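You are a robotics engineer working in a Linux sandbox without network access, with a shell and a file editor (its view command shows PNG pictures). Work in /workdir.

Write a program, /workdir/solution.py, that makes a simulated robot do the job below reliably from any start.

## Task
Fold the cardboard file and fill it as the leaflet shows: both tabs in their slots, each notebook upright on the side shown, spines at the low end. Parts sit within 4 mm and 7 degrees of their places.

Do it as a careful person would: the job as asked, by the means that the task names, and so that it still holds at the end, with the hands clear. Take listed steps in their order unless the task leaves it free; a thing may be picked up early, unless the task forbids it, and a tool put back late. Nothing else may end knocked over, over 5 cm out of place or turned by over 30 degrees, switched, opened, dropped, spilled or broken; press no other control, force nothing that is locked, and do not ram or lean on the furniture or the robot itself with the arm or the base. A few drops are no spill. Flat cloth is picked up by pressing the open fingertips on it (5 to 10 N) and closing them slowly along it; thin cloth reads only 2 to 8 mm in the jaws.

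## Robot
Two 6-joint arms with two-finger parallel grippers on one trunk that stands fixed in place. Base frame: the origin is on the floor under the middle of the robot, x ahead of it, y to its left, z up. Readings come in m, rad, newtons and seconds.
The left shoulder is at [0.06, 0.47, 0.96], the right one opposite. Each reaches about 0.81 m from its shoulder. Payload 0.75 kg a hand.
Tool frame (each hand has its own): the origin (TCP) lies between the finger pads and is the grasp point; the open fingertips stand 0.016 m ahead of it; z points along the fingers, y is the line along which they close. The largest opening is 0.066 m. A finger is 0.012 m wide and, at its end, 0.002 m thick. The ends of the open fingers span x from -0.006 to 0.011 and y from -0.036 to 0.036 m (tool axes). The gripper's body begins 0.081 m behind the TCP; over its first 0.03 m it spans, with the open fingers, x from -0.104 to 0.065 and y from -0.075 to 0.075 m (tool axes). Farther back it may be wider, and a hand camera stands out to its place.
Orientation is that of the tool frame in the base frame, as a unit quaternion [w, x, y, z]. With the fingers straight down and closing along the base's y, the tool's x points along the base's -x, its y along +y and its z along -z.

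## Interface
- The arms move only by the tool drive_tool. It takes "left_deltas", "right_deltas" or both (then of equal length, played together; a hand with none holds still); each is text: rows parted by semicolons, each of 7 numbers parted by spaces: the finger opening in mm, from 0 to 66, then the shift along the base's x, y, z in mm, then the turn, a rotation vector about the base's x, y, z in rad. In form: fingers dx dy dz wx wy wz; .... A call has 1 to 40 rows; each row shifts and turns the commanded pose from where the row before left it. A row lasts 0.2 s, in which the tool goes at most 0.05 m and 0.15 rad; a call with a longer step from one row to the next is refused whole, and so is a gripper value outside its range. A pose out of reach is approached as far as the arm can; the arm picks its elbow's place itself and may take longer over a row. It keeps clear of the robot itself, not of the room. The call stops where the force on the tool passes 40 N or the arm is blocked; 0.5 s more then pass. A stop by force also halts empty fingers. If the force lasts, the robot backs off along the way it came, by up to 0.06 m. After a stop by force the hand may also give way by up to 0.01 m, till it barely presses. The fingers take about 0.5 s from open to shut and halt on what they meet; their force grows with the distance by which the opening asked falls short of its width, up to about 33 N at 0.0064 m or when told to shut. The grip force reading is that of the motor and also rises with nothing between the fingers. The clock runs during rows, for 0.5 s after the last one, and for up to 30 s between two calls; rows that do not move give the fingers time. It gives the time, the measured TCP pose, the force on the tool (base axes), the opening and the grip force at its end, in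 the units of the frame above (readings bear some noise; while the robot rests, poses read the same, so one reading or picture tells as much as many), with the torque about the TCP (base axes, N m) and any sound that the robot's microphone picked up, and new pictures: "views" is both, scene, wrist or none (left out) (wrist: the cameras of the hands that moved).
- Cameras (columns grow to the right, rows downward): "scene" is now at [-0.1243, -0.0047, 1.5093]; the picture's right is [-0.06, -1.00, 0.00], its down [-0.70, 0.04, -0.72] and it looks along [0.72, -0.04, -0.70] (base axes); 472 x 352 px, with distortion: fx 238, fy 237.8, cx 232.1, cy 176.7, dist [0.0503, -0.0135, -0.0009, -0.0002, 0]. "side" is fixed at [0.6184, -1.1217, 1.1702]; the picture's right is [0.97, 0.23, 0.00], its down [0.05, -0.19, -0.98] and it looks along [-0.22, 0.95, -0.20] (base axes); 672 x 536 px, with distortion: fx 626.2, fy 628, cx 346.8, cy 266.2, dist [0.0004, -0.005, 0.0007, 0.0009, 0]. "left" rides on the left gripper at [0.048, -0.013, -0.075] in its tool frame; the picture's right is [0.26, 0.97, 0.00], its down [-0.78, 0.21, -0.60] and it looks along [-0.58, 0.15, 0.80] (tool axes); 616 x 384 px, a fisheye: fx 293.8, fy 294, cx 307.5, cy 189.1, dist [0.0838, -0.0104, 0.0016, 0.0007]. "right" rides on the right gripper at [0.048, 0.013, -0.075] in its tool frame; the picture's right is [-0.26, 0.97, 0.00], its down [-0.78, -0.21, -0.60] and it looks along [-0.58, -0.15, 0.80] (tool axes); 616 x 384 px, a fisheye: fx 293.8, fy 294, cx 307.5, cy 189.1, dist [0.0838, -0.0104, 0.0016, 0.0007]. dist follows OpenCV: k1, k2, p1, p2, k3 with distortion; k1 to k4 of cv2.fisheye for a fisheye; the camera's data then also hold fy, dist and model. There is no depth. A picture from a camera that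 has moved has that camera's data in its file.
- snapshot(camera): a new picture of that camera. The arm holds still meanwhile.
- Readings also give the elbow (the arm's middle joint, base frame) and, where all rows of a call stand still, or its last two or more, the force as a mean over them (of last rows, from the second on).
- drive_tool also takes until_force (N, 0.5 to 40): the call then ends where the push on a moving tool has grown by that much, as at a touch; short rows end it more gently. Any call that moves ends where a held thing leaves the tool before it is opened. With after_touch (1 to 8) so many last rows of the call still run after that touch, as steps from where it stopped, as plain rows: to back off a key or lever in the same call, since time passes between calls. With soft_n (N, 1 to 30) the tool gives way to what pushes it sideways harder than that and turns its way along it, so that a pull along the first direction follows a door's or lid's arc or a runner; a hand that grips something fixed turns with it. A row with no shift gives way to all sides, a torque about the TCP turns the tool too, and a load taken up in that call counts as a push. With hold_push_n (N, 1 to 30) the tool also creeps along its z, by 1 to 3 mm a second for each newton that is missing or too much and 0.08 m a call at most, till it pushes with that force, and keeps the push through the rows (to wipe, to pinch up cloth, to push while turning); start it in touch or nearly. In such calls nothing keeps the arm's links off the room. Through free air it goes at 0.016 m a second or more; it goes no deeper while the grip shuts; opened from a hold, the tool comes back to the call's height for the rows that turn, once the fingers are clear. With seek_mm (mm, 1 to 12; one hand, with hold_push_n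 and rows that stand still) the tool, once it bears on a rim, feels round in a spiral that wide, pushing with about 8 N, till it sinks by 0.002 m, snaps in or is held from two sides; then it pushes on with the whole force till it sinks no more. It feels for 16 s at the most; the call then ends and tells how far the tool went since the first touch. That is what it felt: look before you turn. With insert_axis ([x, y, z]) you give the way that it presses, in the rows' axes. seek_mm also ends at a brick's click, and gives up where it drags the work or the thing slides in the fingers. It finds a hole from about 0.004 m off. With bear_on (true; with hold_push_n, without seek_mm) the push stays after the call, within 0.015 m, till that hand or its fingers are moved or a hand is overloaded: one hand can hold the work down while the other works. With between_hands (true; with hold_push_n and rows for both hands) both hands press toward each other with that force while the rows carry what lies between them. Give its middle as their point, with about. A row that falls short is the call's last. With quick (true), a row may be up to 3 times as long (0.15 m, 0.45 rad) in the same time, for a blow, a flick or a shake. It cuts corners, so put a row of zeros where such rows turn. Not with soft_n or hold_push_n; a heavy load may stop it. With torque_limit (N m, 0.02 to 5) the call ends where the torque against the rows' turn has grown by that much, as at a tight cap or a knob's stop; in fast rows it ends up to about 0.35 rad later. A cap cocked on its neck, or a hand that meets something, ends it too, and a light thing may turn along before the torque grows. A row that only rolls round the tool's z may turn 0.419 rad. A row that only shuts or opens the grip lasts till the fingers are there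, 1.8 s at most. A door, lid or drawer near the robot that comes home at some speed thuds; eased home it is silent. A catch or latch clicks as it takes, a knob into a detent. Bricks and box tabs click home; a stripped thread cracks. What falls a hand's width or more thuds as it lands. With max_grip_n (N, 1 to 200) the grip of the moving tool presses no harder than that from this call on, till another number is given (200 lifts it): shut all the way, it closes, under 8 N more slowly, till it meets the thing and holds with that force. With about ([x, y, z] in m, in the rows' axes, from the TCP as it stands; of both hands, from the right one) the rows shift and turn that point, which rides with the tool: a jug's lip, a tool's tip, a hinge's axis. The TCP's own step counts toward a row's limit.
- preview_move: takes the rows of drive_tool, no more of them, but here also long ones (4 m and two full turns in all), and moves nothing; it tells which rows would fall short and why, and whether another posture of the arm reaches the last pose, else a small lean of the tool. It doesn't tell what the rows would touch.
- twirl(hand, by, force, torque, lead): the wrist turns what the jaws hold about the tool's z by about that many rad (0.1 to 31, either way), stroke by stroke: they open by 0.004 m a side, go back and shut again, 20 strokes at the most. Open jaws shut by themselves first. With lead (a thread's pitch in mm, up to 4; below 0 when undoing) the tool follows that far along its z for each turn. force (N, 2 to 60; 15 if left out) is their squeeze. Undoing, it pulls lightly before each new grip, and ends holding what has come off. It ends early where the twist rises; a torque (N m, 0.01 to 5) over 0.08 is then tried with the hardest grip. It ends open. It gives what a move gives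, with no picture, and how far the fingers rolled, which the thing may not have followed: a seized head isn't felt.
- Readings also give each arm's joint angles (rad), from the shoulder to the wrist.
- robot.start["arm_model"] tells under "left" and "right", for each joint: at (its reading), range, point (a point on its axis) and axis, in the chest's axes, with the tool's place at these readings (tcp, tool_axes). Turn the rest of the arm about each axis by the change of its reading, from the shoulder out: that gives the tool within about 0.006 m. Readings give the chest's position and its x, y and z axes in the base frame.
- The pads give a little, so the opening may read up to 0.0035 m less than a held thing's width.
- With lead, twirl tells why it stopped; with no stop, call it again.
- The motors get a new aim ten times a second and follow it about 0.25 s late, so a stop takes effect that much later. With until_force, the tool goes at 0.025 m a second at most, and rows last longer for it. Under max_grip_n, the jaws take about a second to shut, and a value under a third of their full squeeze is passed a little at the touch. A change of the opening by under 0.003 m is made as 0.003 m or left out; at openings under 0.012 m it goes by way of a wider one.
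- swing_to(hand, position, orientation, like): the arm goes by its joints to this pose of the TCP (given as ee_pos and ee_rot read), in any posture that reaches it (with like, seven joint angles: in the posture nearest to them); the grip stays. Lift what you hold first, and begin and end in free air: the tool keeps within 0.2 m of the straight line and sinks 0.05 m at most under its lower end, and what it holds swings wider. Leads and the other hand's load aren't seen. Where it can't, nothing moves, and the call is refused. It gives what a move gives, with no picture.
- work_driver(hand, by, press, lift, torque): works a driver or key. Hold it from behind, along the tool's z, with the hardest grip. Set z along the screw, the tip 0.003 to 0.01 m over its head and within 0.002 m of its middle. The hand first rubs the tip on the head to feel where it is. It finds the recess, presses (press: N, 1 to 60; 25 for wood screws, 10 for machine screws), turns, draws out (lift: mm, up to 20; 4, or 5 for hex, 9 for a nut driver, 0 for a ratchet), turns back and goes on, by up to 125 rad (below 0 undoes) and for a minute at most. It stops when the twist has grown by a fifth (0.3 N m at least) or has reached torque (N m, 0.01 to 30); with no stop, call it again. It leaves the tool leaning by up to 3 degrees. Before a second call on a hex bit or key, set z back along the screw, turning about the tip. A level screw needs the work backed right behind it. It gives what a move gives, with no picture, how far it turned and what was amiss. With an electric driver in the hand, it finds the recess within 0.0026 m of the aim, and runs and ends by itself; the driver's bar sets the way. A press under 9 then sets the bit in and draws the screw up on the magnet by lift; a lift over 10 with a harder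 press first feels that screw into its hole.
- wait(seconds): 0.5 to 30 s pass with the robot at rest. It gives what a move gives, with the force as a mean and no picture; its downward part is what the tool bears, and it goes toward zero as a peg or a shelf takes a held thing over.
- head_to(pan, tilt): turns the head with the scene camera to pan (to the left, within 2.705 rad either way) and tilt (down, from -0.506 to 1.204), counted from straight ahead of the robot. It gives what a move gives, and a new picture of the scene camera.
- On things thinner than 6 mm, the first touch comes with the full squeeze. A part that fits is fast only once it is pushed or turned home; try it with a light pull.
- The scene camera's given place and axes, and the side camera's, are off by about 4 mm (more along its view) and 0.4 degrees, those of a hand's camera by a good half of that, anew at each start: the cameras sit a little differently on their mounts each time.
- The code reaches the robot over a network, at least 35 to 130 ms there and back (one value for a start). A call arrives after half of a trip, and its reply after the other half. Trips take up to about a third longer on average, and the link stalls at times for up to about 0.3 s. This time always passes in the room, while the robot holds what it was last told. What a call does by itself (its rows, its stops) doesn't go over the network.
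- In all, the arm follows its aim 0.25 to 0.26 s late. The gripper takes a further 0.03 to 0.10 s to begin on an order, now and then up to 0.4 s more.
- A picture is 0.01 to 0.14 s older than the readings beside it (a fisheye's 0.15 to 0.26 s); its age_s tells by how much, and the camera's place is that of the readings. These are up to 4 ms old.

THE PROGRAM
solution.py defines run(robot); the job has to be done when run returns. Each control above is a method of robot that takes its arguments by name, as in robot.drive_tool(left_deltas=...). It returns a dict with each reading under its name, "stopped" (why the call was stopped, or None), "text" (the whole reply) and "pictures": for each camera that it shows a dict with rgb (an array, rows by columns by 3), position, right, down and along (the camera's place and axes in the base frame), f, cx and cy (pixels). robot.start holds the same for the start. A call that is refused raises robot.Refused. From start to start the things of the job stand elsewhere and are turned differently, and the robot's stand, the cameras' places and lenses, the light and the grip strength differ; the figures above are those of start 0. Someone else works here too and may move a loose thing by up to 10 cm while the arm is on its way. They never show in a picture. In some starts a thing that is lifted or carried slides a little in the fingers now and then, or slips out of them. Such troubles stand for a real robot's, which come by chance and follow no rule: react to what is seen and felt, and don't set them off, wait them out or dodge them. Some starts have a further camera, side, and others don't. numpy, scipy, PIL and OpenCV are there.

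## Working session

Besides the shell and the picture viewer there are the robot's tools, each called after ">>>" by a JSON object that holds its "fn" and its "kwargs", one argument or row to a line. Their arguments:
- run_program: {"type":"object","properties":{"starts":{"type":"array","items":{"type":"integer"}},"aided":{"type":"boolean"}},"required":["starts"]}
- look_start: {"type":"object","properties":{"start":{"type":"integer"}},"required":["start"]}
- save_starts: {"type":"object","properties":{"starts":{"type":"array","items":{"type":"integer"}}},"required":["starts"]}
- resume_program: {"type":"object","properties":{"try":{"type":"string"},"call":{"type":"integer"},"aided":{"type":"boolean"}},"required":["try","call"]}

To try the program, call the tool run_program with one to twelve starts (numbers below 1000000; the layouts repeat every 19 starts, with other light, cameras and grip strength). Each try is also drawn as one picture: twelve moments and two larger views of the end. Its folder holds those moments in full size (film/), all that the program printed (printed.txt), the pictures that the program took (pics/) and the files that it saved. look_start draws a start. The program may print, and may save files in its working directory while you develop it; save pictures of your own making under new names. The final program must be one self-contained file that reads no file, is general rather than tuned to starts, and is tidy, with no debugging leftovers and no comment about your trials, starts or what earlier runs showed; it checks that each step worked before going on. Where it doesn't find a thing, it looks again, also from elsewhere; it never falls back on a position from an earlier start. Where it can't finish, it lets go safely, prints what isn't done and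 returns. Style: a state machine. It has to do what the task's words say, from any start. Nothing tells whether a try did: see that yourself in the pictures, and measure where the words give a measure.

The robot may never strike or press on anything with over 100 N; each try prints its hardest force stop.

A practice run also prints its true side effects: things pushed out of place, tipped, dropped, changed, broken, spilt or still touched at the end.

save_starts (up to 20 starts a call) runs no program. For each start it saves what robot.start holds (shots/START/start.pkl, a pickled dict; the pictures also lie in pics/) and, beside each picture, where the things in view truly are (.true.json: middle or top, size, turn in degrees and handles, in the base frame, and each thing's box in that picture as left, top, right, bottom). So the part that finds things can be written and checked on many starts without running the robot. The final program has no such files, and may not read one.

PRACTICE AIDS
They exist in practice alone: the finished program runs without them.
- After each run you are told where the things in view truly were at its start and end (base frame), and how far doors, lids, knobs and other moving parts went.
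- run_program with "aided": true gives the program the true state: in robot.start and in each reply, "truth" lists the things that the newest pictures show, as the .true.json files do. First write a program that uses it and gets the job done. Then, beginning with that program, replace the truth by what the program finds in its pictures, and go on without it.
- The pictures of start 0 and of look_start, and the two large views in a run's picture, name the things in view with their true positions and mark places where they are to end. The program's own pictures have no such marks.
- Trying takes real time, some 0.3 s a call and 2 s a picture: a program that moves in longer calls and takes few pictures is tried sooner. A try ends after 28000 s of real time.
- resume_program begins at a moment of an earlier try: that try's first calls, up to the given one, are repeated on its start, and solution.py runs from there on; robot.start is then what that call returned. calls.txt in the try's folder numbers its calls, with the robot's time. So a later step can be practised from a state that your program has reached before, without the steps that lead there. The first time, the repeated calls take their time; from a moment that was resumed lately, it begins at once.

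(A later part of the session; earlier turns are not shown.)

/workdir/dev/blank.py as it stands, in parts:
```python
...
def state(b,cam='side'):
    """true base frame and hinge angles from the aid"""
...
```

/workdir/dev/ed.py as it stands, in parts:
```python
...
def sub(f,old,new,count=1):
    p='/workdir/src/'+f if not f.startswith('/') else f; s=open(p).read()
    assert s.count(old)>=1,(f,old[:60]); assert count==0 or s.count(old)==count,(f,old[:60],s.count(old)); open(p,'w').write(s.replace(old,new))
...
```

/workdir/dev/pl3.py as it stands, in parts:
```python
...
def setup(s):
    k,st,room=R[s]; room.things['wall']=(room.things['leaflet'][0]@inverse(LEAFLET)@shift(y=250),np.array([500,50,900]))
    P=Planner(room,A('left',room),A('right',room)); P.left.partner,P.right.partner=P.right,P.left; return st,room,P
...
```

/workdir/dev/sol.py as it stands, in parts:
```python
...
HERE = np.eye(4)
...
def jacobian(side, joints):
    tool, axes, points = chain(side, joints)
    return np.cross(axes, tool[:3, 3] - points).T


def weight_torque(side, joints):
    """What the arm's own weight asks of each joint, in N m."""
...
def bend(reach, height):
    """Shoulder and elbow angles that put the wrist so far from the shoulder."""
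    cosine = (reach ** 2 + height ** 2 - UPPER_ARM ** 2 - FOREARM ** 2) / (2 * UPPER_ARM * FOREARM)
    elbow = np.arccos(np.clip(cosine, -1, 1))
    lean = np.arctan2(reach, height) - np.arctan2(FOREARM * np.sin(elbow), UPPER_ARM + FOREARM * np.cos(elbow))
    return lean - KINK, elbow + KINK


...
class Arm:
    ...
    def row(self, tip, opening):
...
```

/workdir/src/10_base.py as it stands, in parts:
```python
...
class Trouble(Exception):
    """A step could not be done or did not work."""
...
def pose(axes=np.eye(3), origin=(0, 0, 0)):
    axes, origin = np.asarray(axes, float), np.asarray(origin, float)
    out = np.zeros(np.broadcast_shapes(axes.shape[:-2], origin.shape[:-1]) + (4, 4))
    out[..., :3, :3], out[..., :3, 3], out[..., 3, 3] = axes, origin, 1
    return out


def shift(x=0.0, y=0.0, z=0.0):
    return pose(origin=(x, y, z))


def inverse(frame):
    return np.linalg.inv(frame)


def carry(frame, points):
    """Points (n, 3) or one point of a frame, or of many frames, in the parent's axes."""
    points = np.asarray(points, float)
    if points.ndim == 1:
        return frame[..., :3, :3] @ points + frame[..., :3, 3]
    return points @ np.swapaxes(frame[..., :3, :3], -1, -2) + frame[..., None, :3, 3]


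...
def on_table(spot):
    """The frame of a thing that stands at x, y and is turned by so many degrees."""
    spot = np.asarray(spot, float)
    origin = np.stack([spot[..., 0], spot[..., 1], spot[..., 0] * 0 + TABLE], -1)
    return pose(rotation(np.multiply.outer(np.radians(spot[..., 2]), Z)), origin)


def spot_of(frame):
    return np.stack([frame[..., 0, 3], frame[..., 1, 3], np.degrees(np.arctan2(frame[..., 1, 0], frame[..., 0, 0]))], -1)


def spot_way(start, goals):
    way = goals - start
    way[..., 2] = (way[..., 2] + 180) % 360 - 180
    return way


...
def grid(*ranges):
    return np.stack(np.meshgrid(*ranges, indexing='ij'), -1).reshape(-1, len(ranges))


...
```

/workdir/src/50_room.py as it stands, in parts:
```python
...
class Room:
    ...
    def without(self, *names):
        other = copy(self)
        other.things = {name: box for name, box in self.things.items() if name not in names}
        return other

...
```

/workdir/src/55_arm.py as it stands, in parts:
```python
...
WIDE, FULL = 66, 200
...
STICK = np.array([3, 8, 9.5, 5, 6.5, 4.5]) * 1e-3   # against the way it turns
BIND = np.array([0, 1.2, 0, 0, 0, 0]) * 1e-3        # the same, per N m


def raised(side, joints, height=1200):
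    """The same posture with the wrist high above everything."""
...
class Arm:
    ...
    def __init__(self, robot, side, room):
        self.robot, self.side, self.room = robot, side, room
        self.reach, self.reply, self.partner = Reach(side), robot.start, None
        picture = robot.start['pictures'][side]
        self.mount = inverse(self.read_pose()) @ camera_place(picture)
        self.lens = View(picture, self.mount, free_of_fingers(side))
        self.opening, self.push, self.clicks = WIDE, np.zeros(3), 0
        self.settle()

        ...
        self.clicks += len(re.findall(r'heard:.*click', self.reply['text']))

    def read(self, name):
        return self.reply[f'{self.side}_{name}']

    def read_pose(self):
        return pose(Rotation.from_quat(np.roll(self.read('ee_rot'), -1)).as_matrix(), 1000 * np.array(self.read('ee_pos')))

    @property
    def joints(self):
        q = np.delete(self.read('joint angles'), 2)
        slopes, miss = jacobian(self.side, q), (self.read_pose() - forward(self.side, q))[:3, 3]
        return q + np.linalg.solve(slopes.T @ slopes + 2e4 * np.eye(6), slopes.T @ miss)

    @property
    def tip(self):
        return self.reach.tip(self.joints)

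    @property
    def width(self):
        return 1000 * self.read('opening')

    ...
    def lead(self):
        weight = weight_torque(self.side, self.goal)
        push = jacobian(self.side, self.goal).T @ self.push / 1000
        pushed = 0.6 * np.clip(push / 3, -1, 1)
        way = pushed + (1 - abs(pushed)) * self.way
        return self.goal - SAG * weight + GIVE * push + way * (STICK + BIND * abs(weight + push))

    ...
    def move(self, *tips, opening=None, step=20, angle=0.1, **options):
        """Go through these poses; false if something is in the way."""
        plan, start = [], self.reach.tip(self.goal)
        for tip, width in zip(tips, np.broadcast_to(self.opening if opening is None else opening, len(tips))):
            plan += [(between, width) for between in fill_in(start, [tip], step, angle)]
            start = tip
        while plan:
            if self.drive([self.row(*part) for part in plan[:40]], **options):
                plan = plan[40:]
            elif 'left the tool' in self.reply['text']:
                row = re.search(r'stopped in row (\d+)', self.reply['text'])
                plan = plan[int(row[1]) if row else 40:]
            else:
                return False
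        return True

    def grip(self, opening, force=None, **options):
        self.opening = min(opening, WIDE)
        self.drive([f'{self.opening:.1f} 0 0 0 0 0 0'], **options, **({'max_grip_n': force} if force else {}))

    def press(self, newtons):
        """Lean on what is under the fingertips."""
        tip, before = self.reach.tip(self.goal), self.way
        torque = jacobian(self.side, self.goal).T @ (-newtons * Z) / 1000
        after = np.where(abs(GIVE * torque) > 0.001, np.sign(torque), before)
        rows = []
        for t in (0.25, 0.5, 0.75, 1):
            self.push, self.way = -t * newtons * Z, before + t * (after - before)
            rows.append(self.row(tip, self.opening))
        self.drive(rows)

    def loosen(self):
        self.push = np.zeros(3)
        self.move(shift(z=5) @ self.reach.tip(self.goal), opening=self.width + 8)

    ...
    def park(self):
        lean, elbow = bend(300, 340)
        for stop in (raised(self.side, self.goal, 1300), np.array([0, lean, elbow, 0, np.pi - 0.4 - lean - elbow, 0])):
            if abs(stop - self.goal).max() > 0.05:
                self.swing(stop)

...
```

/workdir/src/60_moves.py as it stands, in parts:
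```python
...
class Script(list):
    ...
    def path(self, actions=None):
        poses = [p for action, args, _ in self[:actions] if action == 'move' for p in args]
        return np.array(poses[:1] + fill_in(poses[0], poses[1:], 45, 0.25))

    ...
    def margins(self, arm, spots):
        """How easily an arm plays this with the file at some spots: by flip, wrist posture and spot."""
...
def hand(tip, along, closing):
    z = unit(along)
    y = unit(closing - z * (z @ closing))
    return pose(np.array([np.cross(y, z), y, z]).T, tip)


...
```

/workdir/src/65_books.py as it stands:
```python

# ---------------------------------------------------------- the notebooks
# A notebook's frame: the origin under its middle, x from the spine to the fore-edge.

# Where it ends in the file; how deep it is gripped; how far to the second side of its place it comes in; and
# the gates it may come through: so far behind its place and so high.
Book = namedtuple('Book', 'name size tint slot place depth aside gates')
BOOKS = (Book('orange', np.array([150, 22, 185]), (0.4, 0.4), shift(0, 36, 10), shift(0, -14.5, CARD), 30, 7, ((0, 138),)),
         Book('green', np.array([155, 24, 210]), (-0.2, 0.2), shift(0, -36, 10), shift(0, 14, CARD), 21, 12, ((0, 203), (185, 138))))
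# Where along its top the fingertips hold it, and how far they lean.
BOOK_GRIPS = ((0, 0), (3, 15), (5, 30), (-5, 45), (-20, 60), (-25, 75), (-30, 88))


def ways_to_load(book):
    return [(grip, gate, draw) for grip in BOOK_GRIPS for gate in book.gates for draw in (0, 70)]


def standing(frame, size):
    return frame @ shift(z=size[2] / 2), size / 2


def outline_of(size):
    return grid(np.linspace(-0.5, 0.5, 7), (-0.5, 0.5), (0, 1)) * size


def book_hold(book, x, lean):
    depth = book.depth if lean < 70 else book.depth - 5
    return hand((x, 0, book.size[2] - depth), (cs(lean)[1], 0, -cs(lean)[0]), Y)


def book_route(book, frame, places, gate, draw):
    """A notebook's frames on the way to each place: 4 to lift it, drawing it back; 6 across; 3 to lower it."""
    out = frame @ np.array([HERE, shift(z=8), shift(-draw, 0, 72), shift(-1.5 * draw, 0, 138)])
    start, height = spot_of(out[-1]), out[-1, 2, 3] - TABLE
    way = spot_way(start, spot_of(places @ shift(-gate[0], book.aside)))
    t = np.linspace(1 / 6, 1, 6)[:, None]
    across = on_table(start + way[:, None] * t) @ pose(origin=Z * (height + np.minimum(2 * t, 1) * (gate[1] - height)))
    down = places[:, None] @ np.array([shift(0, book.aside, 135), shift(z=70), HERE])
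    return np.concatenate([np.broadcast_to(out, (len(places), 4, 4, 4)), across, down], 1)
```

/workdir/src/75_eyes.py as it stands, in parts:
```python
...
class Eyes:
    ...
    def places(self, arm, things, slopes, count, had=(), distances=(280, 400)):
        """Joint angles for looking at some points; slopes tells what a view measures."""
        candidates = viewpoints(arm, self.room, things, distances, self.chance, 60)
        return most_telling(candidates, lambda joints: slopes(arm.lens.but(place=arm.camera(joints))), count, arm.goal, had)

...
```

```bash
cd /workdir; cat src/70_plan.py src/75_eyes.py; cat dev/spy.py; cat solution.py; cat dev/build.py dev/o dev/ed.py
```

```text
# ---------------------------------------------------------------- planning

SPOTS = grid(np.arange(260, 620, 20), np.arange(-140, 480, 20), np.arange(-180, 180, 10))
EASY, BARELY = 0.22, 0.08


class Planner:
    """Tells how easily a step is done with the file at some spot, and where to take the file if it is not."""

    def __init__(self, room, left, right):
        self.room, self.left, self.right = room, left, right

    def ways(self, fold, state):
        """The left arm works; where the file has to be held, the arms may also change parts."""
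        scripts = fold.moves(state)
        return [(self.left, script) for script in scripts] + [(self.right, script) for script in scripts if script.holds]

    def script_ease(self, arm, script, shape, spots):
        ease = script.margins(arm, spots).max((0, 1))
        if len(script.carried) > 1:
            swept = carry(np.array(script.carried[1:]), shape).reshape(-1, 3)
            fair = np.flatnonzero(ease > 0)
            ease[fair[self.room.clearance(carry(on_table(spots[fair]), swept)).min(1) < 6]] = 0
        if script.holds:
            fair = ease > 0
            ease[fair] = np.minimum(ease[fair], script.hold_margins(arm, spots[fair]).max(0))
        return ease

    def book_margins(self, book, way, spots):
        grip, gate, draw = way
        earlier = BOOKS[:[other.name for other in BOOKS].index(book.name)]
        room, files = self.room.without(book.name, *[other.name for other in earlier]), on_table(spots)
        routes = book_route(book, room.books[book.name], files @ book.place, gate, draw)
        gaps = [room.clearance(carry(routes[:, 3:10], outline_of(book.size)))]
        for other in earlier:
            in_file = carry(inverse(files)[:, None] @ routes[:, 3:10], outline_of(book.size))
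            gaps.append(box_distance(in_file, *standing(other.place, other.size)))
        margins = self.right.reach.margins(routes @ book_hold(book, *grip), room, straightest=0.05)
        return margins * (np.min(gaps, (0, 2, 3)) > 12)

    def ease(self, step, state, spots):
        """The ease of each way to do a step, at each spot."""
        if isinstance(step, Book):
            return np.array([self.book_margins(step, way, spots).max((0, 1)) for way in ways_to_load(step)])
        shape = shape_of(state)
        return np.array([self.script_ease(*way, shape, spots) for way in self.ways(step, state)])

    def best_ease(self, step, state, spots):
        """The ease of the best way at each spot; the file stays at one spot for both notebooks."""
        ease = np.full(len(spots), 0.4)
        for part in BOOKS if isinstance(step, Book) else [step]:
            fair = ease > 0
            ways = self.ease(part, state, spots[fair])
            ease[fair] = np.minimum(ease[fair], (np.minimum(ways, 0.4) - 0.003 * np.arange(len(ways))[:, None]).max(0))
        return ease

    def rank_spots(self, steps, state, spots):
        """A merit for each spot: it must suit the first step, and is the better the more of the next it suits."""
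        merit, left = np.zeros(len(spots)), np.arange(len(spots))
        for i, step in enumerate(steps):
            ease = self.best_ease(step, state, spots[left])
            merit[left] += np.where(ease > BARELY / 2, ease + (ease > EASY), 0) * 0.5 ** i
            left = left[ease > BARELY / 2]
            left = left[np.argsort(-merit[left])[:1500]]
            if not len(left):
                break
            if isinstance(step, Fold):
                state = altered(state, step.result)
        return merit

    def slide(self, state, spot):
        """The arm and the script that take the file to a spot, or None. It may turn early or late on the way."""
        here, shape = on_table(state[:3]), shape_of(state)
        gap = min(4, self.room.clearance(carry(here, shape)).min() - 1)
        for powers in ((1, 1, 1), (0.5, 0.5, 2), (2, 2, 0.5)):
            route = state[:3] + spot_way(state[:3], spot) * np.linspace(0, 1, 8)[:, None] ** powers
            if self.room.holds(shape, route[1:], gap).all():
                scripts = ways_to_slide(state, inverse(here) @ on_table(route))
                for arm in (self.left, self.right):
                    for script in scripts:
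                        if script.margins(arm, state[None, :3]).max() > 0.17:
                            return arm, script
        return None

    def relocation(self, steps, state):
        """The best slide that makes the next steps easier, or else one that leads toward it; None to stay."""
        spots = np.vstack([state[:3], SPOTS[self.room.holds(shape_of(state), SPOTS)]])
        merit = self.rank_spots(steps, state, spots)
        worth = merit - 2e-4 * spot_distance(spots, state[:3])
        better = np.flatnonzero(worth > worth[0] + 0.04)
        better = better[np.argsort(-worth[better])]
        if not len(better):
            return None
        nearer = np.argsort(spot_distance(spots, spots[better[0]]))
        nearer = nearer[:np.flatnonzero(nearer == 0)[0]]
        for i in (*better[:20], *better[20:620:6], *nearer[:1200:8]):
            found = self.slide(state, spots[i])
            if found:
                return found
        return None



# ----------------------------------------------------------------- looking

class Eyes:
    """Chooses where to look from, and tells what is there."""

    def __init__(self, robot, room):
        self.robot, self.room = robot, room
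        self.chance = np.random.default_rng(0)

    def scene(self, *head):
        reply = self.robot.head_to(pan=head[0], tilt=head[1]) if head else self.robot.snapshot(camera='scene')
        picture = reply['pictures']['scene']
        return View(picture, camera_place(picture)).balance(np.array([450, 150]))

    def survey(self, elsewhere):
        """Find everything on the table with the head's camera; gives the state of the blank."""
        aside = elsewhere * self.chance.uniform(-1, 1, 2) * (0.3, 0.12)
        views = [self.scene(*np.array([pan, 0.8]) + aside) for pan in (0.6, -0.35, 0.15)][::-1]
        state = find_blank(views)
        rack, merit, _ = sight_rack(BOOKS, views[0], np.array([550, 0, 0]), 416, 180)
        leaflet, share = sight_leaflet(views, np.array([650, 200, -90]), 352, 78)
        if merit < 1 or share < 0.5:
            raise Trouble(f'the {"rack" if merit < 1 else "leaflet"} is not in sight')
        self.room.put_rack(rack, BOOKS)
        self.room.put_leaflet(leaflet)
        map_table(self.room, views, state)
        return state

    def look_round(self, waiting):
        """Notice if the rack, with the notebooks that wait in it, or the leaflet has been moved."""
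        view = self.scene()
        if waiting:
            rack, merit, before = sight_rack(waiting, view, self.room.rack, 112, 48)
            if merit > max(1, 1.5 * before):
                self.room.put_rack(rack, waiting)
        leaflet, share = sight_leaflet([view], self.room.leaflet, 112, 42)
        if share > 0.8:
            self.room.put_leaflet(leaflet)

    def sight_file(self, state, reach, turn):
        """Where the head's camera sees the file in some shape."""
        return match_outline([self.scene()], partial(contour, state), state[:3], reach, turn)[0]

    def places(self, arm, things, slopes, count, had=(), distances=(280, 400)):
        """Joint angles for looking at some points; slopes tells what a view measures."""
        candidates = viewpoints(arm, self.room, things, distances, self.chance, 60)
        return most_telling(candidates, lambda joints: slopes(arm.lens.but(place=arm.camera(joints))), count, arm.goal, had)

    @staticmethod
    def look_from(arm, places):
        views = []
        for joints in places:
            arm.travel(joints)
            views.append(arm.look())
        return views

    def file_places(self, arm, state, focus, count, had, boxes):
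        """Where to look at the file from, above all at some of its panels."""
        def slopes(view):
            edge = view.but(boxes=boxes).trace(contour, state)
            shown = view.shows(view.project(edge.points))
            in_focus = (shown * focus[edge.panel]).sum() / focus[EDGE_PANEL].sum()
            return (state_slopes(state, edge) / view.pixel_size(edge.points)[:, None])[shown] * shown.mean() ** 2 * (0.1 + in_focus)

        points = each(panel_frames(state)[EDGE_PANEL], EDGE_POINTS)
        stressed = np.resize(points[focus[EDGE_PANEL]][::7], (len(points) // 10, 3))
        return self.places(arm, np.vstack([points[::7], stressed]), slopes, count, had)

    def find_file(self, arm, guesses, creases, boxes):
        """The file's state. Looks again while it is unclear, above all at some creases, or not as first guessed."""
        focus = np.array([name in creases or not creases for name in PANELS])
        watched = [0, 1, *[SLOT[name] for name in creases if name[0] not in ('top', 'inner')]]
        expected, aim, places, views = guesses[0], guesses[0], [], []
        for count in (2, 1, 1):
            more = self.file_places(arm, aim, focus, count, places, boxes)
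            places += more
            views += [view.balance(aim[:2]).but(boxes=boxes) for view in self.look_from(arm, more)]
            state, doubt, share = fit_file(views, guesses, 24, 9)
            if share < 0.8:
                state, doubt, share = max((state, doubt, share), fit_file(views, guesses, 160, 60), key=lambda fit: fit[2])
            surprising = any(fold.done(state) != fold.done(expected) for fold in FOLDS)
            if share > 0.87 and doubt[watched].max() < 3.5 and (len(views) > 2 or not surprising):
                break
            if share > 0.65:
                aim, guesses = state, [np.r_[state[:3], guess[3:]] for guess in guesses]
        if share < 0.75:
            raise Lost('the file is not where it should be')
        return state

    @staticmethod
    def still_there(arm, state):
        """Whether the hand's camera, from where it is, sees the file as it was."""
        view = arm.look()
        edge = view.trace(contour, state)
        merit = view.evidence(edge.only(edge.outer), pose(origin=grid((0, -4, 4), (0, -4, 4), [0])), 4)
        return merit.sum(1).max() >= 0.22 * np.count_nonzero(merit[0])

    def book_places(self, arm, book, frame, boxes, count, had=()):
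        def slopes(view):
            edge = view.but(boxes=boxes).trace(book_outline, book, frame)
            shown = view.shows(view.project(edge.points))
            return view.slopes(edge, frame)[shown] * freedom(1, 0.3) * shown.sum() / (len(shown) + 10)

        return self.places(arm, carry(frame, outline_of(book.size))[1::2], slopes, count, had, (250, 380))

    def find_book(self, arm, book, boxes):
        """The frame of a notebook that stands about where it was last seen."""
        frame, places, views = self.room.books[book.name], [], []
        for count in (2, 1):
            more = self.book_places(arm, book, frame, boxes, count, places)
            places += more
            views += self.look_from(arm, more)
            found, share = fit_book(views, book, frame, boxes, 32, 12)
            if share > 0.75:
                return found
        raise Trouble(f'the {book.name} notebook is not where it should be')
"""Development harness: logs, marks for resuming, and the true state."""
import sys,pickle,glob,os,time,traceback,json
sys.path.insert(0,'/workdir/dev')
import sol
from sol import *
np.set_printoptions(precision=1,suppress=True,linewidth=200)
AB={'fs':('side',-1),'ss':('side',1),'fsle':('ear',-1,-1),'fste':('ear',-1,1),'ssle':('ear',1,-1),'sste':('ear',1,1),'tow':('outer',1),'twt':('top',1),'tiw':('inner',1),'low':('outer',-1),'lwt':('top',-1),'liw':('inner',-1)}
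PIV={k:PANELS[n].point for k,n in AB.items()}; PIV.update(fste=(94,-92.8,1.5),sste=(94,92.8,1.5),fsle=(-94,-61.2,1.5),ssle=(-94,61.2,1.5))
def short(name): return ''.join(w[0] for w in name.replace('cardboard file','').split()) if name.startswith('cardboard file') else None
def true_file(th,old):
    st=np.zeros(15) if old is None else old.copy(); t={short(n):x for n,x in th.items() if short(n) is not None}
    for k,n in AB.items():
        if k in t: st[SLOT[n]]=t[k]['now']
    A=[];B=[];U=[];V=[]
    for k,x in t.items():
        if k=='': A.append((0,0,1.5)); B.append(x['centre'])
        elif k in AB: M=panel_frame(AB[k],st); U.append(M[:3,:3]@PANELS[AB[k]].axis); V.append(x['axis']); A.append(carry(M,PIV[k])); B.append(x['pivot'])
    if len(A)<2: return st,99,list(AB)
    A=np.array(A); B=1000*np.array(B); a0,b0=A.mean(0),B.mean(0)
    R=Rotation.align_vectors(np.vstack([B-b0,100*np.array(V)]),np.vstack([A-a0,100*np.array(U)]))[0].as_matrix()
    st[:3]=spot_of(pose(R,b0-R@a0)); return st,np.degrees(np.arccos(min(1,R[2,2]))),[k for k in AB if k not in t]
def text(st,stale=()):
    a=lambda *ks:'/'.join('%.0f%s'%(st[SLOT[AB[k]]]+0.,'?'*(k in stale)) for k in ks).replace('-0','0')
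    return '@%.0f,%.0f,%.0f F %s S %s L %s T %s'%(*st[:3],a('fs','fsle','fste'),a('ss','ssle','sste'),a('low','lwt','liw'),a('tow','twt','tiw'))
class Spy:
    def __init__(s,robot):
        s.r=robot; s.start=robot.start; s.Refused=robot.Refused; s.out=open('out.txt','w',buffering=1); s.truth={t['name']:t for t in robot.start.get('truth',[])}; s.fresh={}; s.notes=[]; s.time=0
    def pr(s,*a): print(*a,file=s.out)
    def __getattr__(s,name):
        def call(**kw):
            try: r=getattr(s.r,name)(**kw)
            except s.Refused as e: s.notes.append('REFUSED %s %s'%(name,str(e)[:90])); raise
            s.time=r.get('time_s',s.time)
            if name in('snapshot','head_to') or kw.get('views'): t={t['name']:t for t in r.get('truth',[])}; s.truth.update(t); s.fresh.update(t)
            for l in r['text'].split('\n'):
                if l.startswith('heard'): s.notes.append(l[7:])
                elif 'left the tool' in l: s.notes.append('slip')
                elif l.startswith('stopped'): s.notes.append('STOP '+l.split(':')[1].split('(')[0].strip()[:50])
                elif 'short' in l and not l.startswith('stops so') and name=='drive_tool': s.notes.append('SHORT '+l[:100])
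            return r
        return call
def pack(v): return dict(lens={k:x for k,x in v.lens.items() if k!='rgb'},png=cv2.imencode('.png',v.rgb)[1],place=v.place)
def unpack(d,side='left'): return View({**d['lens'],'rgb':cv2.imdecode(d['png'],1)},d['place'],free_of_fingers(side) if side else None)
def keep(kind,**d):
    with open('data.pkl','ab') as f: pickle.dump((kind,d),f)
def records(run):
    with open(run+'/data.pkl','rb') as f:
        while True:
            try: yield pickle.load(f)
            except EOFError: return
START=int(os.getcwd().split('start')[-1]) if 'start' in os.getcwd() else None
class Logged(Job):
    stands=9; true=None; doing='begin'; stop_at=None
    def mark(s):
        d={k:v for k,v in vars(s).items() if k not in('robot','left','right','planner','working','holder')}
        arms={a.side:{k:v for k,v in vars(a).items() if k not in('robot','lens','room','partner')} for a in(s.left,s.right)}
        for a in arms.values(): a['reply']={k:v for k,v in a['reply'].items() if k!='pictures'}
        pickle.dump((d,arms,s.working and s.working.side,s.robot.truth),open('mark%d.pkl'%s.robot.r._n,'wb'))
    def unmark(s,run,n):
        d,arms,w,s.robot.truth=pickle.load(open('/workdir/runs/%s/mark%d.pkl'%(run,n),'rb')); vars(s).update(d); s.planner=Planner(s.room,s.left,s.right)
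        for a in(s.left,s.right): vars(a).update(arms[a.side]); a.room=s.room
        s.working=w and getattr(s,w)
    force={}
    def choose_way(s,step):
        w=super().choose_way(step)
        if step.name in s.force: order=s.force[step.name]; n=len(step.moves(s.state)); w=w//n*n+order[(s.tries[step.name]-1)%len(order)]
        pass; s.doing='%s:%d(%.2f)'%(step.name.replace('the ',''),w,s.planner.ease(step,s.state,s.state[None,:3])[w,0]); return w
    def slide(s,arm,script):
        s.doing='slide %s %s'%(arm.side[0],spot_of(on_table(s.state[:3])@script.carried[-1]).round().astype(int)); return super().slide(arm,script)
    def decide(s):
        for f in FOLDS[-2:]:
            if s.tries[f.name]>=s.stands and not f.done(s.state): sol.FOLDS[sol.FOLDS.index(f)]=f._replace(done=lambda st:True)
        nxt=super().decide()
        if s.stop_at and s.stop_at(s,nxt): return None
        return nxt
    watch=()
    def shown(s,i,n,N,a):
        if 'latch' in s.doing: return a[0]=='pause' or a[0]=='go_on_alone' or a[0]=='grip' and a[1][0] in(0,14,40) or a[0]=='move' and i>n and a[2]['opening'] in(26,16)
        return i>=n and (a[0]=='move' or a[0]=='grip')
    def decide_on(s): pass
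    def perform(s,arm,script):
        if any(w in s.doing for w in s.watch):
            def show():
                r=s.robot; r.fresh={}
                for c in ('side' if 'side' in r.start['pictures'] else 'scene',arm.side): r.snapshot(camera=c)
                t,tilt,stale=true_file(r.fresh,s.true); e=TALL if 'tall' in s.doing else LOW; D=inverse(on_table(s.state[:3]))
                r.pr('      %s dx %.0f tilt %.0f tip %s w %.0f %s'%(text(t,stale).split(' L ')[0][13:] if 'stand' in s.doing else '%.0f/%.0f/%.0f'%tuple(strip_angles(t,e))+' foot %.1f %.1f'%tuple(along_strip(e,strip_angles(t,e),WALL_X[e][3]-WALL_X[e][2])),(D@on_table(t[:3]))[0,3],tilt,(D@arm.tip)[:3,3].round().astype(int),arm.width,' '.join(r.notes))); r.notes.clear()
            arm.show=show; old=list(script); script.clear(); n=script.approach
            for i,a in enumerate(old):
                if a[0]=='move' and len(a[1])>50: h=len(a[1])//2; script.extend([('move',a[1][:h],a[2]),('show',(),{})]); a=('move',a[1][h:],a[2])
                script.append(a)
                if s.shown(i,n,len(old),a): script.append(('show',(),{}))
        super().perform(arm,script); vars(arm).pop('show',0)
    def recover(s): s.robot.notes.append('RECOVER'); return super().recover()
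    def note_truth(s,extra=''):
        r=s.robot
        if r.fresh: s.true,tilt,stale=true_file(r.fresh,s.true); t=text(s.true,stale)+(' TILT %.0f'%tilt if tilt>1.5 else '')
        else: t=''
        r.pr('%4d %-28s %s %s %s'%(r.r._n,s.doing,t,extra,' '.join(r.notes))); r.notes.clear(); s.doing='(look)'
class Aided(Logged):
    def survey(s):
        from pl2 import layout
        from geo import truth
        for pan,tilt in((0.15,0.8),(0.6,0.8),(-0.35,0.8)): r=s.robot.head_to(pan=pan,tilt=tilt); p=r['pictures']['scene']; keep('scene',view=pack(View(p,camera_place(p))),head=(pan,tilt),truth=r['truth'])
        s.robot.head_to(pan=0.15,tilt=0.8); th={**truth(START%19),**s.robot.truth}; s.true=true_file(th,None)[0]; _,room=layout(START%19,th); vars(s.room).update(vars(room))
        s.state=s.expected=s.true.copy(); s.room.file_states=[s.state]; return s.calibrate
    def find_file(s,arm):
        s.robot.fresh={}; views=s.file_views(arm,2); doing=s.doing; s.note_truth()
        keep('file',views=[pack(v) for v in views],side=arm.side,before=s.state,expected=s.expected,true=s.true,doing=doing); s.state=s.expected=s.true.copy(); s.room.file_states=[s.state]
    def confirm(s,arm):
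        s.robot.fresh={}; v=arm.look(); t=true_file(s.robot.fresh,s.true)[0]; keep('hover',view=pack(v),side=arm.side,state=s.state,true=t,doing=s.doing)
        if spot_distance(t[:3],s.state[:3])>10: s.robot.notes.append('MOVED'); s.expected=t; raise Trouble('moved')
    def book_views(s):
        arm=s.right; things=np.vstack([carry(s.room.books[b.name],outline_of(b.size)) for b in BOOKS if b.name not in s.loaded] or [carry(s.room.books[b.name],outline_of(b.size)) for b in BOOKS])
        s.robot.fresh={}; views=[]
        for q in viewpoints(s.use(arm),s.room,things,(280,420),s.chance,2): arm.travel(q); views.append(arm.look())
        keep('books',views=[pack(v) for v in views],truth=dict(s.robot.truth),loaded=list(s.loaded))
    def true_book(s,b): t=s.robot.truth[b.name+' notebook']; return on_table((*1000*np.array(t['centre'][:2]),t['yaw']))@shift(z=1000*t['centre'][2]-b.size[2]/2-TABLE),t['tilt']
    def find_books(s):
        s.book_views()
        for b in BOOKS: s.room.put(b,s.true_book(b)[0])
    def load(s,book):
        nxt=super().load(book); s.robot.fresh={}; s.file_views(s.right,1); s.note_truth(); s.report(); return nxt
    def report(s):
        for b in BOOKS:
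            if b.name in s.loaded: F,tilt=s.true_book(b); D=inverse(on_table(s.true[:3]))@F; s.robot.pr('    ',b.name,D[:3,3],'yaw %.0f tilt %.0f'%(spot_of(D)[2],tilt))
def launch(robot,cls,resume=None,first='decide',**attrs):
    spy=Spy(robot); t=time.time()
    if resume: spy.start=pickle.load(open('/workdir/runs/%s/start.pkl'%resume[0],'rb'))
    pickle.dump(dict(spy.start),open('start.pkl','wb')); job=cls(spy)
    if resume: job.unmark(*resume)
    for k,v in attrs.items(): setattr(cls,k,staticmethod(v) if callable(v) else v)
    try: job.run(getattr(job,first) if resume else job.start)
    except Exception: spy.pr(traceback.format_exc()[-900:])
    spy.pr('END',job.doing,' '.join(spy.notes),'sim %.0f real %.0f'%(spy.time,time.time()-t))
import sys; sys.path.insert(0,'/workdir/dev')
from spy import *
def run(robot):
    launch(robot,Aided,watch=('latch low',),stands=2,MOST_TRIES=4,MOST_TROUBLES=4,stop_at=lambda s,n: START!=8 and latched(s.state,LOW))
import glob
open('/workdir/dev/sol.py','w').write(''.join(open(f).read() for f in sorted(glob.glob('/workdir/src/*.py'))).rstrip()+'\n')
#!/bin/bash
# dev/o [run] [first pattern]: the log from the first line that matches on
n=$(ls -d /workdir/runs/* | tail -1 | xargs basename | cut -d_ -f1); [ -n "$1" ] && [ "$1" != . ] && n=$1
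for d in /workdir/runs/${n}_*; do basename $d; awk -v p="${2:-.}" '$0~p{f=1} f||/STOP|TILT|SHORT|RECOVER|MOVED|REFUSED|!!/' $d/out.txt | sed -E 's/ +/ /g; s/first/1/; s/second/2/; s/ wall//' | cut -c1-170; grep -h "Trouble\|Not done" $d/printed.txt | sort | uniq -c | cut -c1-150; done
import sys
def sub(f,old,new,count=1):
    p='/workdir/src/'+f if not f.startswith('/') else f; s=open(p).read()
    assert s.count(old)>=1,(f,old[:60]); assert count==0 or s.count(old)==count,(f,old[:60],s.count(old)); open(p,'w').write(s.replace(old,new))
def between(f,a,b,new):
    p='/workdir/src/'+f if not f.startswith('/') else f; s=open(p).read(); i=s.index(a); j=s.index(b,i+1) if b else len(s); open(p,'w').write(s[:i]+new+s[j:])
```

```bash
cd /workdir; cp -r src dev/src_083; cat > /tmp/e.py <<'EOF'
import sys; sys.path.insert(0,'/workdir/dev')
from ed import *
open('/workdir/src/65_books.py','w').write('''
# ---------------------------------------------------------- the notebooks
# A notebook's frame: the origin under its middle, x from the spine to the fore-edge.

# Where it stands in the rack and where it ends in the file; how deep it is gripped; how far to the second side of its
# place it comes in; and the gates it may come through: so far behind its place and so high.
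Book = namedtuple('Book', 'name size weight tint slot place depth aside gates')
BOOKS = (Book('orange', np.array([150, 22, 185]), 3, (0.4, 0.4), shift(0, 36, 10), shift(0, -14.5, CARD), 30, 7, ((0, 152),)),
         Book('green', np.array([155, 24, 210]), 3.8, (-0.2, 0.2), shift(0, -36, 10), shift(0, 14, CARD), 21, 12,
              ((0, 212), (185, 148))))
LEANS = (0, 15, 30, 45, 60, 72, 80)
MOUTH = 136  # a notebook this high clears the walls


def ways_to_load(book):
    return [(lean, gate, draw) for lean in LEANS for gate in book.gates for draw in (0, 70)]


def standing(frame, size):
    return frame @ shift(z=size[2] / 2), size / 2


def outline_of(size):
    return grid(np.linspace(-0.5, 0.5, 7), (-0.5, 0.5), (0, 1)) * size


def file_boxes(state):
    return [standing(on_table(state[:3]) @ shift(x), np.array([length, 68, height]))
            for x, length, height in ((0, 198, 72), (25, 148, 97), (55, 88, 126))]


def book_hold(book, lean):
    """The pads take it over its middle, so that it hangs straight however the fingers lean."""
    depth = book.depth if lean < 70 else book.depth - 4
    return hand((12 * cs(lean)[1], 0, book.size[2] - depth), (cs(lean)[1], 0, -cs(lean)[0]), Y)


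def book_route(book, frame, places, gate, draw):
    """A notebook's frames on the way to each place: 4 to lift it, drawing it back; 6 across; 3 to lower it."""
    out = frame @ np.array([HERE, shift(z=8), shift(-draw, 0, 76), shift(-1.5 * draw, 0, 140)])
    start, height = spot_of(out[-1]), out[-1, 2, 3] - TABLE
    way = spot_way(start, spot_of(places @ shift(-gate[0], book.aside)))
    t = np.linspace(1 / 6, 1, 6)[:, None]
    across = on_table(start + way[:, None] * t) @ pose(origin=Z * (height + np.minimum(2 * t, 1) * (gate[1] - height)))
    down = places[:, None] @ np.array([shift(0, book.aside, MOUTH + 6), shift(z=70), HERE])
    return np.concatenate([np.broadcast_to(out, (len(places), 4, 4, 4)), across, down], 1)


class Load:
    """A notebook in a hand, and the way by which it came."""

    def __init__(self, arm, book, frame):
        self.arm, self.book, self.trail = arm, book, [arm.target]
        self.seen_at(frame)

    def seen_at(self, frame):
        self.hold = inverse(frame) @ self.arm.target

    @property
    def frame(self):
        return self.arm.target @ inverse(self.hold)

    @property
    def held(self):
        return abs(self.arm.width + 1.5 - self.book.size[1]) < 4

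    def take(self):
        self.arm.grip(0, FULL)
        if not self.held:
            raise Trouble(f'the fingers missed the {self.book.name} notebook')
        self.arm.load = self.book.weight

    def bring(self, *frames, step=16):
        for frame in frames:
            arrived = self.arm.move(frame @ self.hold, step=step, angle=0.07)
            if not self.held:
                raise Trouble(f'the {self.book.name} notebook slipped from the fingers')
            if not arrived:
                raise Trouble(f'the {self.book.name} notebook met something')
            self.trail.append(self.arm.target)

    def set_down(self, tip):
        """Hand the weight over to what is below, and open the fingers a little."""
        self.arm.move(tip, step=3)
        self.arm.load = 0
        self.arm.move(self.arm.target)
        self.arm.grip(self.book.size[1] + 10)

    def put_back(self):
        self.arm.move(*self.trail[:0:-1], step=8, angle=0.07)
        self.set_down(self.trail[0])
''')
sub('55_arm.py',"self.opening, self.push, self.clicks = WIDE, np.zeros(3), 0","self.opening, self.push, self.load, self.clicks = WIDE, np.zeros(3), 0, 0")
sub('55_arm.py','''        weight = weight_torque(self.side, self.goal)
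        push = jacobian(self.side, self.goal).T @ self.push / 1000
''','''        torque = jacobian(self.side, self.goal).T / 1000
        weight, push = weight_torque(self.side, self.goal) - self.load * torque @ Z, torque @ self.push
''')
sub('55_arm.py','''    @property
    def width(self):''','''    @property
    def target(self):
        return self.reach.tip(self.goal)

    @property
    def width(self):''')
sub('55_arm.py','plan, start = [], self.reach.tip(self.goal)','plan, start = [], self.target')
sub('55_arm.py','tip, before = self.reach.tip(self.goal), self.way','tip, before = self.target, self.way')
sub('55_arm.py','self.move(shift(z=5) @ self.reach.tip(self.goal), opening','self.move(shift(z=5) @ self.target, opening')
sub('55_arm.py','''        lean, elbow = bend(300, 340)
        for stop in (raised(self.side, self.goal, 1300), np.array([0, lean, elbow, 0, np.pi - 0.4 - lean - elbow, 0])):
''','''        for stop in (raised(self.side, self.goal, 1300), PARKED):
''')
sub('55_arm.py','''# the same, per N m
''','''# the same, per N m
PARKED = np.array([0, *bend(300, 340), 0, np.pi - 0.4 - sum(bend(300, 340)), 0])
''')
sub('70_plan.py','grip, gate, draw = way','lean, gate, draw = way')
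sub('70_plan.py','book_hold(book, *grip)','book_hold(book, lean)')
sub('70_plan.py','in_file = carry(inverse(files)[:, None] @ routes[:, 3:10]','in_file = carry(inverse(files)[:, None] @ routes[:, 3:10]')
EOF
python3 /tmp/e.py; cat dev/pl3.py; cat /tmp/pl3.txt | tail -60 | cut -c1-260
```

```text
from ds import *
from multiprocessing import Pool
class A:
    def __init__(s,h,room): s.side=h; s.reach=Reach(h); s.room=room
R={int(r[2][0].split('_')[1])%19:r[2] for r in pickle.load(open('/workdir/dev/S.pkl','rb'))}
def setup(s):
    k,st,room=R[s]; room.things['wall']=(room.things['leaflet'][0]@inverse(LEAFLET)@shift(y=250),np.array([500,50,900]))
    P=Planner(room,A('left',room),A('right',room)); P.left.partner,P.right.partner=P.right,P.left; return st,room,P
def one(s):
    st,room,P=setup(s); txt='%d %s:'%(s,st[:3].round().astype(int)); t=time.time(); steps=FOLDS+list(BOOKS)
    for i,f in enumerate(steps):
        for hop in range(3):
            if P.best_ease(f,st,st[None,:3])[0]>EASY-0.03 or f is BOOKS[1]: break
            r=P.relocation([x for x in steps[i:i+4] if x is not BOOKS[1]],st)
            if r is None: break
            st=st.copy(); st[:3]=spot_of(on_table(st[:3])@r[1].carried[-1]); txt+=' %d>%s%s'%(i,r[0].side[0],st[:3].round().astype(int))
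        e=P.ease(f,st,st[None,:3])[:,0]; k=(np.minimum(e,.3)-.005*np.arange(len(e))).argmax()
        if e[k]<0.17 or isinstance(f,Book): txt+=' %d:%s(%.2f)'%(i,ways_to_load(f)[k] if isinstance(f,Book) else k,e[k])
        if isinstance(f,Fold): st=altered(st,f.result)
        else: room.put(f,on_table(st[:3])@f.place)
    return ' '.join(txt.split()).replace(', ',',').replace('[ ','[')+' %.0fs'%(time.time()-t)
if __name__=='__main__':
    for r in Pool(2).imap(one,list(map(int,sys.argv[1:])) or range(19)): print(r,flush=True)
0 [371 168 -71]: 1>l[420 140 -70] 9>l[400 200 -30] 13>l[380 40 -110] 19>l[360 40 130] 20:((-25,75),(0,138),0)(0.28) 21:((-25,75),(0,203),70)(0.22) 146s
1 [345 136 -70]: 1>l[400 80 -70] 4>l[440 80 -70] 6>l[360 100 -70] 9>l[320 300 -100] 11>l[360 140 -60] 13>l[360 40 -110] 20>l[360 -60 -10] 20:((-25,75),(0,138),0)(0.39) 21:((-5,45),(0,203),70)(0.46) 132s
2 [442 311 -102]: 6>l[320 360 -90] 10>l[440 340 -100] 14>l[340 120 -100] 20>l[300 -20 140] 20:((0,0),(0,138),70)(0.36) 21:((0,0),(185,138),70)(0.42) 260s
3 [371 341 -88]: 2>l[340 220 -50] 5>l[340 420 -110] 13>l[380 220 -100] 16>l[420 160 110] 20>l[300 20 110] 20:((3,15),(0,138),0)(0.41) 21:((3,15),(185,138),0)(0.47) 195s
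4 [417 309 -108]: 3>l[440 340 -100] 6>l[320 360 -90] 10>l[440 340 -100] 14>l[400 220 -70] 16>l[340 140 90] 20>l[260 40 90] 20:((3,15),(0,138),0)(0.41) 21:((3,15),(185,138),0)(0.48) 342s
5 [417 102 -96]: 4>l[440 240 -70] 9>l[420 440 -120] 14>l[320 80 100] 20:((-30,88),(0,138),0)(0.43) 21:((5,30),(185,138),0)(0.38) 172s
6 [433 363 -109]: 6>l[340 400 -80] 10>l[460 400 -90] 14>l[400 200 -70] 16>l[400 140 90] 20>l[260 40 80] 20:((3,15),(0,138),0)(0.41) 21:((3,15),(185,138),0)(0.46) 265s
7 [389 322 -79]: 4>l[420 460 -120] 6>l[320 420 -100] 13>l[400 140 -120] 16>l[420 160 110] 20>l[260 40 100] 20:((3,15),(0,138),0)(0.40) 21:((3,15),(185,138),0)(0.48) 152s
8 [309 165 -50]: 0>l[400 200 -80] 3>l[420 100 -70] 6>l[320 240 -90] 10>l[420 240 -40] 13>l[380 100 -100] 20>l[340 -20 0] 20:((-30,88),(0,138),0)(0.43) 21:((-5,45),(0,203),70)(0.40) 154s
9 [356 265 -73]: 1>l[440 140 -80] 6>l[340 260 -90] 12>l[360 340 -100] 14>l[300 140 -90] 20>l[360 20 20] 20:((-25,75),(0,138),0)(0.34) 21:((-5,45),(0,203),0)(0.49) 167s
10 [515 289 -122]: 3>l[440 300 -70] 9>l[440 440 -120] 14>l[320 120 -100] 20>l[360 -40 20] 20:((0,0),(0,138),0)(0.33) 21:((5,30),(0,203),0)(0.44) 119s
11 [365 313 -109]: 3>l[360 340 -80] 4>l[380 280 -60] 5>l[340 420 -110] 13>l[400 160 -120] 16>l[420 140 100] 20>l[320 60 40] 20:((-25,75),(0,138),0)(0.42) 21:((5,30),(185,138),0)(0.46) 112s
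12 [371 288 -107]: 4>l[440 440 -70] 9>l[380 440 -120] 13>l[380 200 -100] 16>l[420 160 110] 20>l[320 20 90] 20:((3,15),(0,138),0)(0.41) 21:((3,15),(185,138),0)(0.40) 185s
13 [424 199 -73]: 9>l[420 220 -20] 13>l[380 120 -100] 17>l[320 180 30] 20:((-30,88),(0,138),0)(0.38) 21:((-30,88),(0,203),70)(0.39) 117s
14 [361 249 -67]: 1>l[480 140 -30] 6>l[360 180 -50] 10>l[420 200 -20] 13>l[380 40 -110] 19>l[380 20 20] 20:((-30,88),(0,138),0)(0.55) 21:((-5,45),(0,203),0)(0.37) 76s
```

```bash
cd /workdir; cat > /tmp/r.py <<'EOF'
import sys; sys.path.insert(0,'/workdir/dev')
from pl3 import *
for s in range(19):
    st,room,P=setup(s); out=[]
    for b in BOOKS:
        r=room.without(*[x.name for x in BOOKS[:1+(b is BOOKS[1])]]); row=[]
        for lean in (0,15,30,45,60,72,80,88):
            e=[P.right.reach.margins(book_route(b,room.books[b.name],HERE[None],(0,150),d)[:,:4]@book_hold(b,lean),r,0.05).max() for d in(0,70)]
            row.append('%2d'%max(0,100*max(e))+('d' if e[1]>e[0]+.03 else ' '))
        out.append(' '.join(row))
    print('%2d'%s,room.rack.round().astype(int),' | '.join(out))
EOF
python3 dev/build.py; python3 /tmp/r.py
```

```text
Traceback (most recent call last):
  File "/tmp/r.py", line 11, in <module>
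    print('%2d'%s,room.rack.round().astype(int),' | '.join(out))
                  ^^^^^^^^^
AttributeError: 'Room' object has no attribute 'rack'
```

```bash
cd /workdir; sed -i "s/room.rack.round()/spot_of(room.things['rack'][0]).round()/" /tmp/r.py; python3 /tmp/r.py
```

```text
 0 [ 676 -198   75]  0   0  20d  0d  0   0   0   0  |  0   0   0   0   0   0   7d  5d
 1 [ 680 -154   14]  0   0   0   0d  0   0   0   0  |  0   0   0  54d 26  28d 38d 55d
 2 [ 488 -142   20] 45d 40  25   0   0   0   0   0  | 52d 86d 74  39  34  52d 61d 78d
 3 [ 384 -140   34] 45  40  25   0   0   0   0   0  | 61d 91d 62  24   0  34d 42d 61 
 4 [ 366 -136  -25] 45  40  25   0   0   0   0   0  | 57d 65  72  76  74  70  65  60 
 5 [ 370 -336   -5] 45  40  25   0   0   0   0   0  | 62  88  69  55  52  44  34  31 
 6 [ 366 -116  -34] 45  40  25   0   0   0   0   0  | 52  56  59  59  56  52  48  44 
 7 [ 404 -124  -30] 40d 40  25   0   0   0   0   0  | 51d 58  66  70  70  66  62  57 
 8 [ 646 -114   54]  0   0  25d  0   0   0   0   0  |  0   0   0  42d 52d 52  50  45 
 9 [ 628 -104   23]  0   0  20d  0   0   0   0   0  |  0   0  26d 59d 18  21d 35d 54d
10 [ 440 -168   24] 45  40  25   0   0   0   0   0  | 59d 90d 65  29  31d 44d 52d 63 
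11 [ 404 -108  -29] 21d 27d 25   0   0   0   0   0  | 48d 55  63  68  69  65  62  57 
12 [ 346 -170    1] 45  40  25   0   0   0   0   0  | 63d 82  86  81  89  81  67  52 
13 [ 728 -158   24]  0   0   0   0   0   0d  0   0  |  0   0   0   0  30d  0  18d 40d
14 [ 646 -146   39]  0   0  25d  0   0   0   0   0  |  0   0  21d 59d 30  35d 46d 58d
15 [ 406 -118    5] 45d 40  25   0   0   0   0   0  | 58d 79d 85  72  78  95  82  66 
16 [628 -68  62]  0   0  16d  0   0   0   0   0  |  0   0   0   9d 44d 45  43  38 
17 [ 450 -108  -27]  0   0  20d  0   0   0   0   0  | 42d 49  65  75  79  74  68  62 
18 [ 374 -180   10] 45  40  25   0   0   0   0   0  | 62d 85  72  57  67  75  72  62 
```

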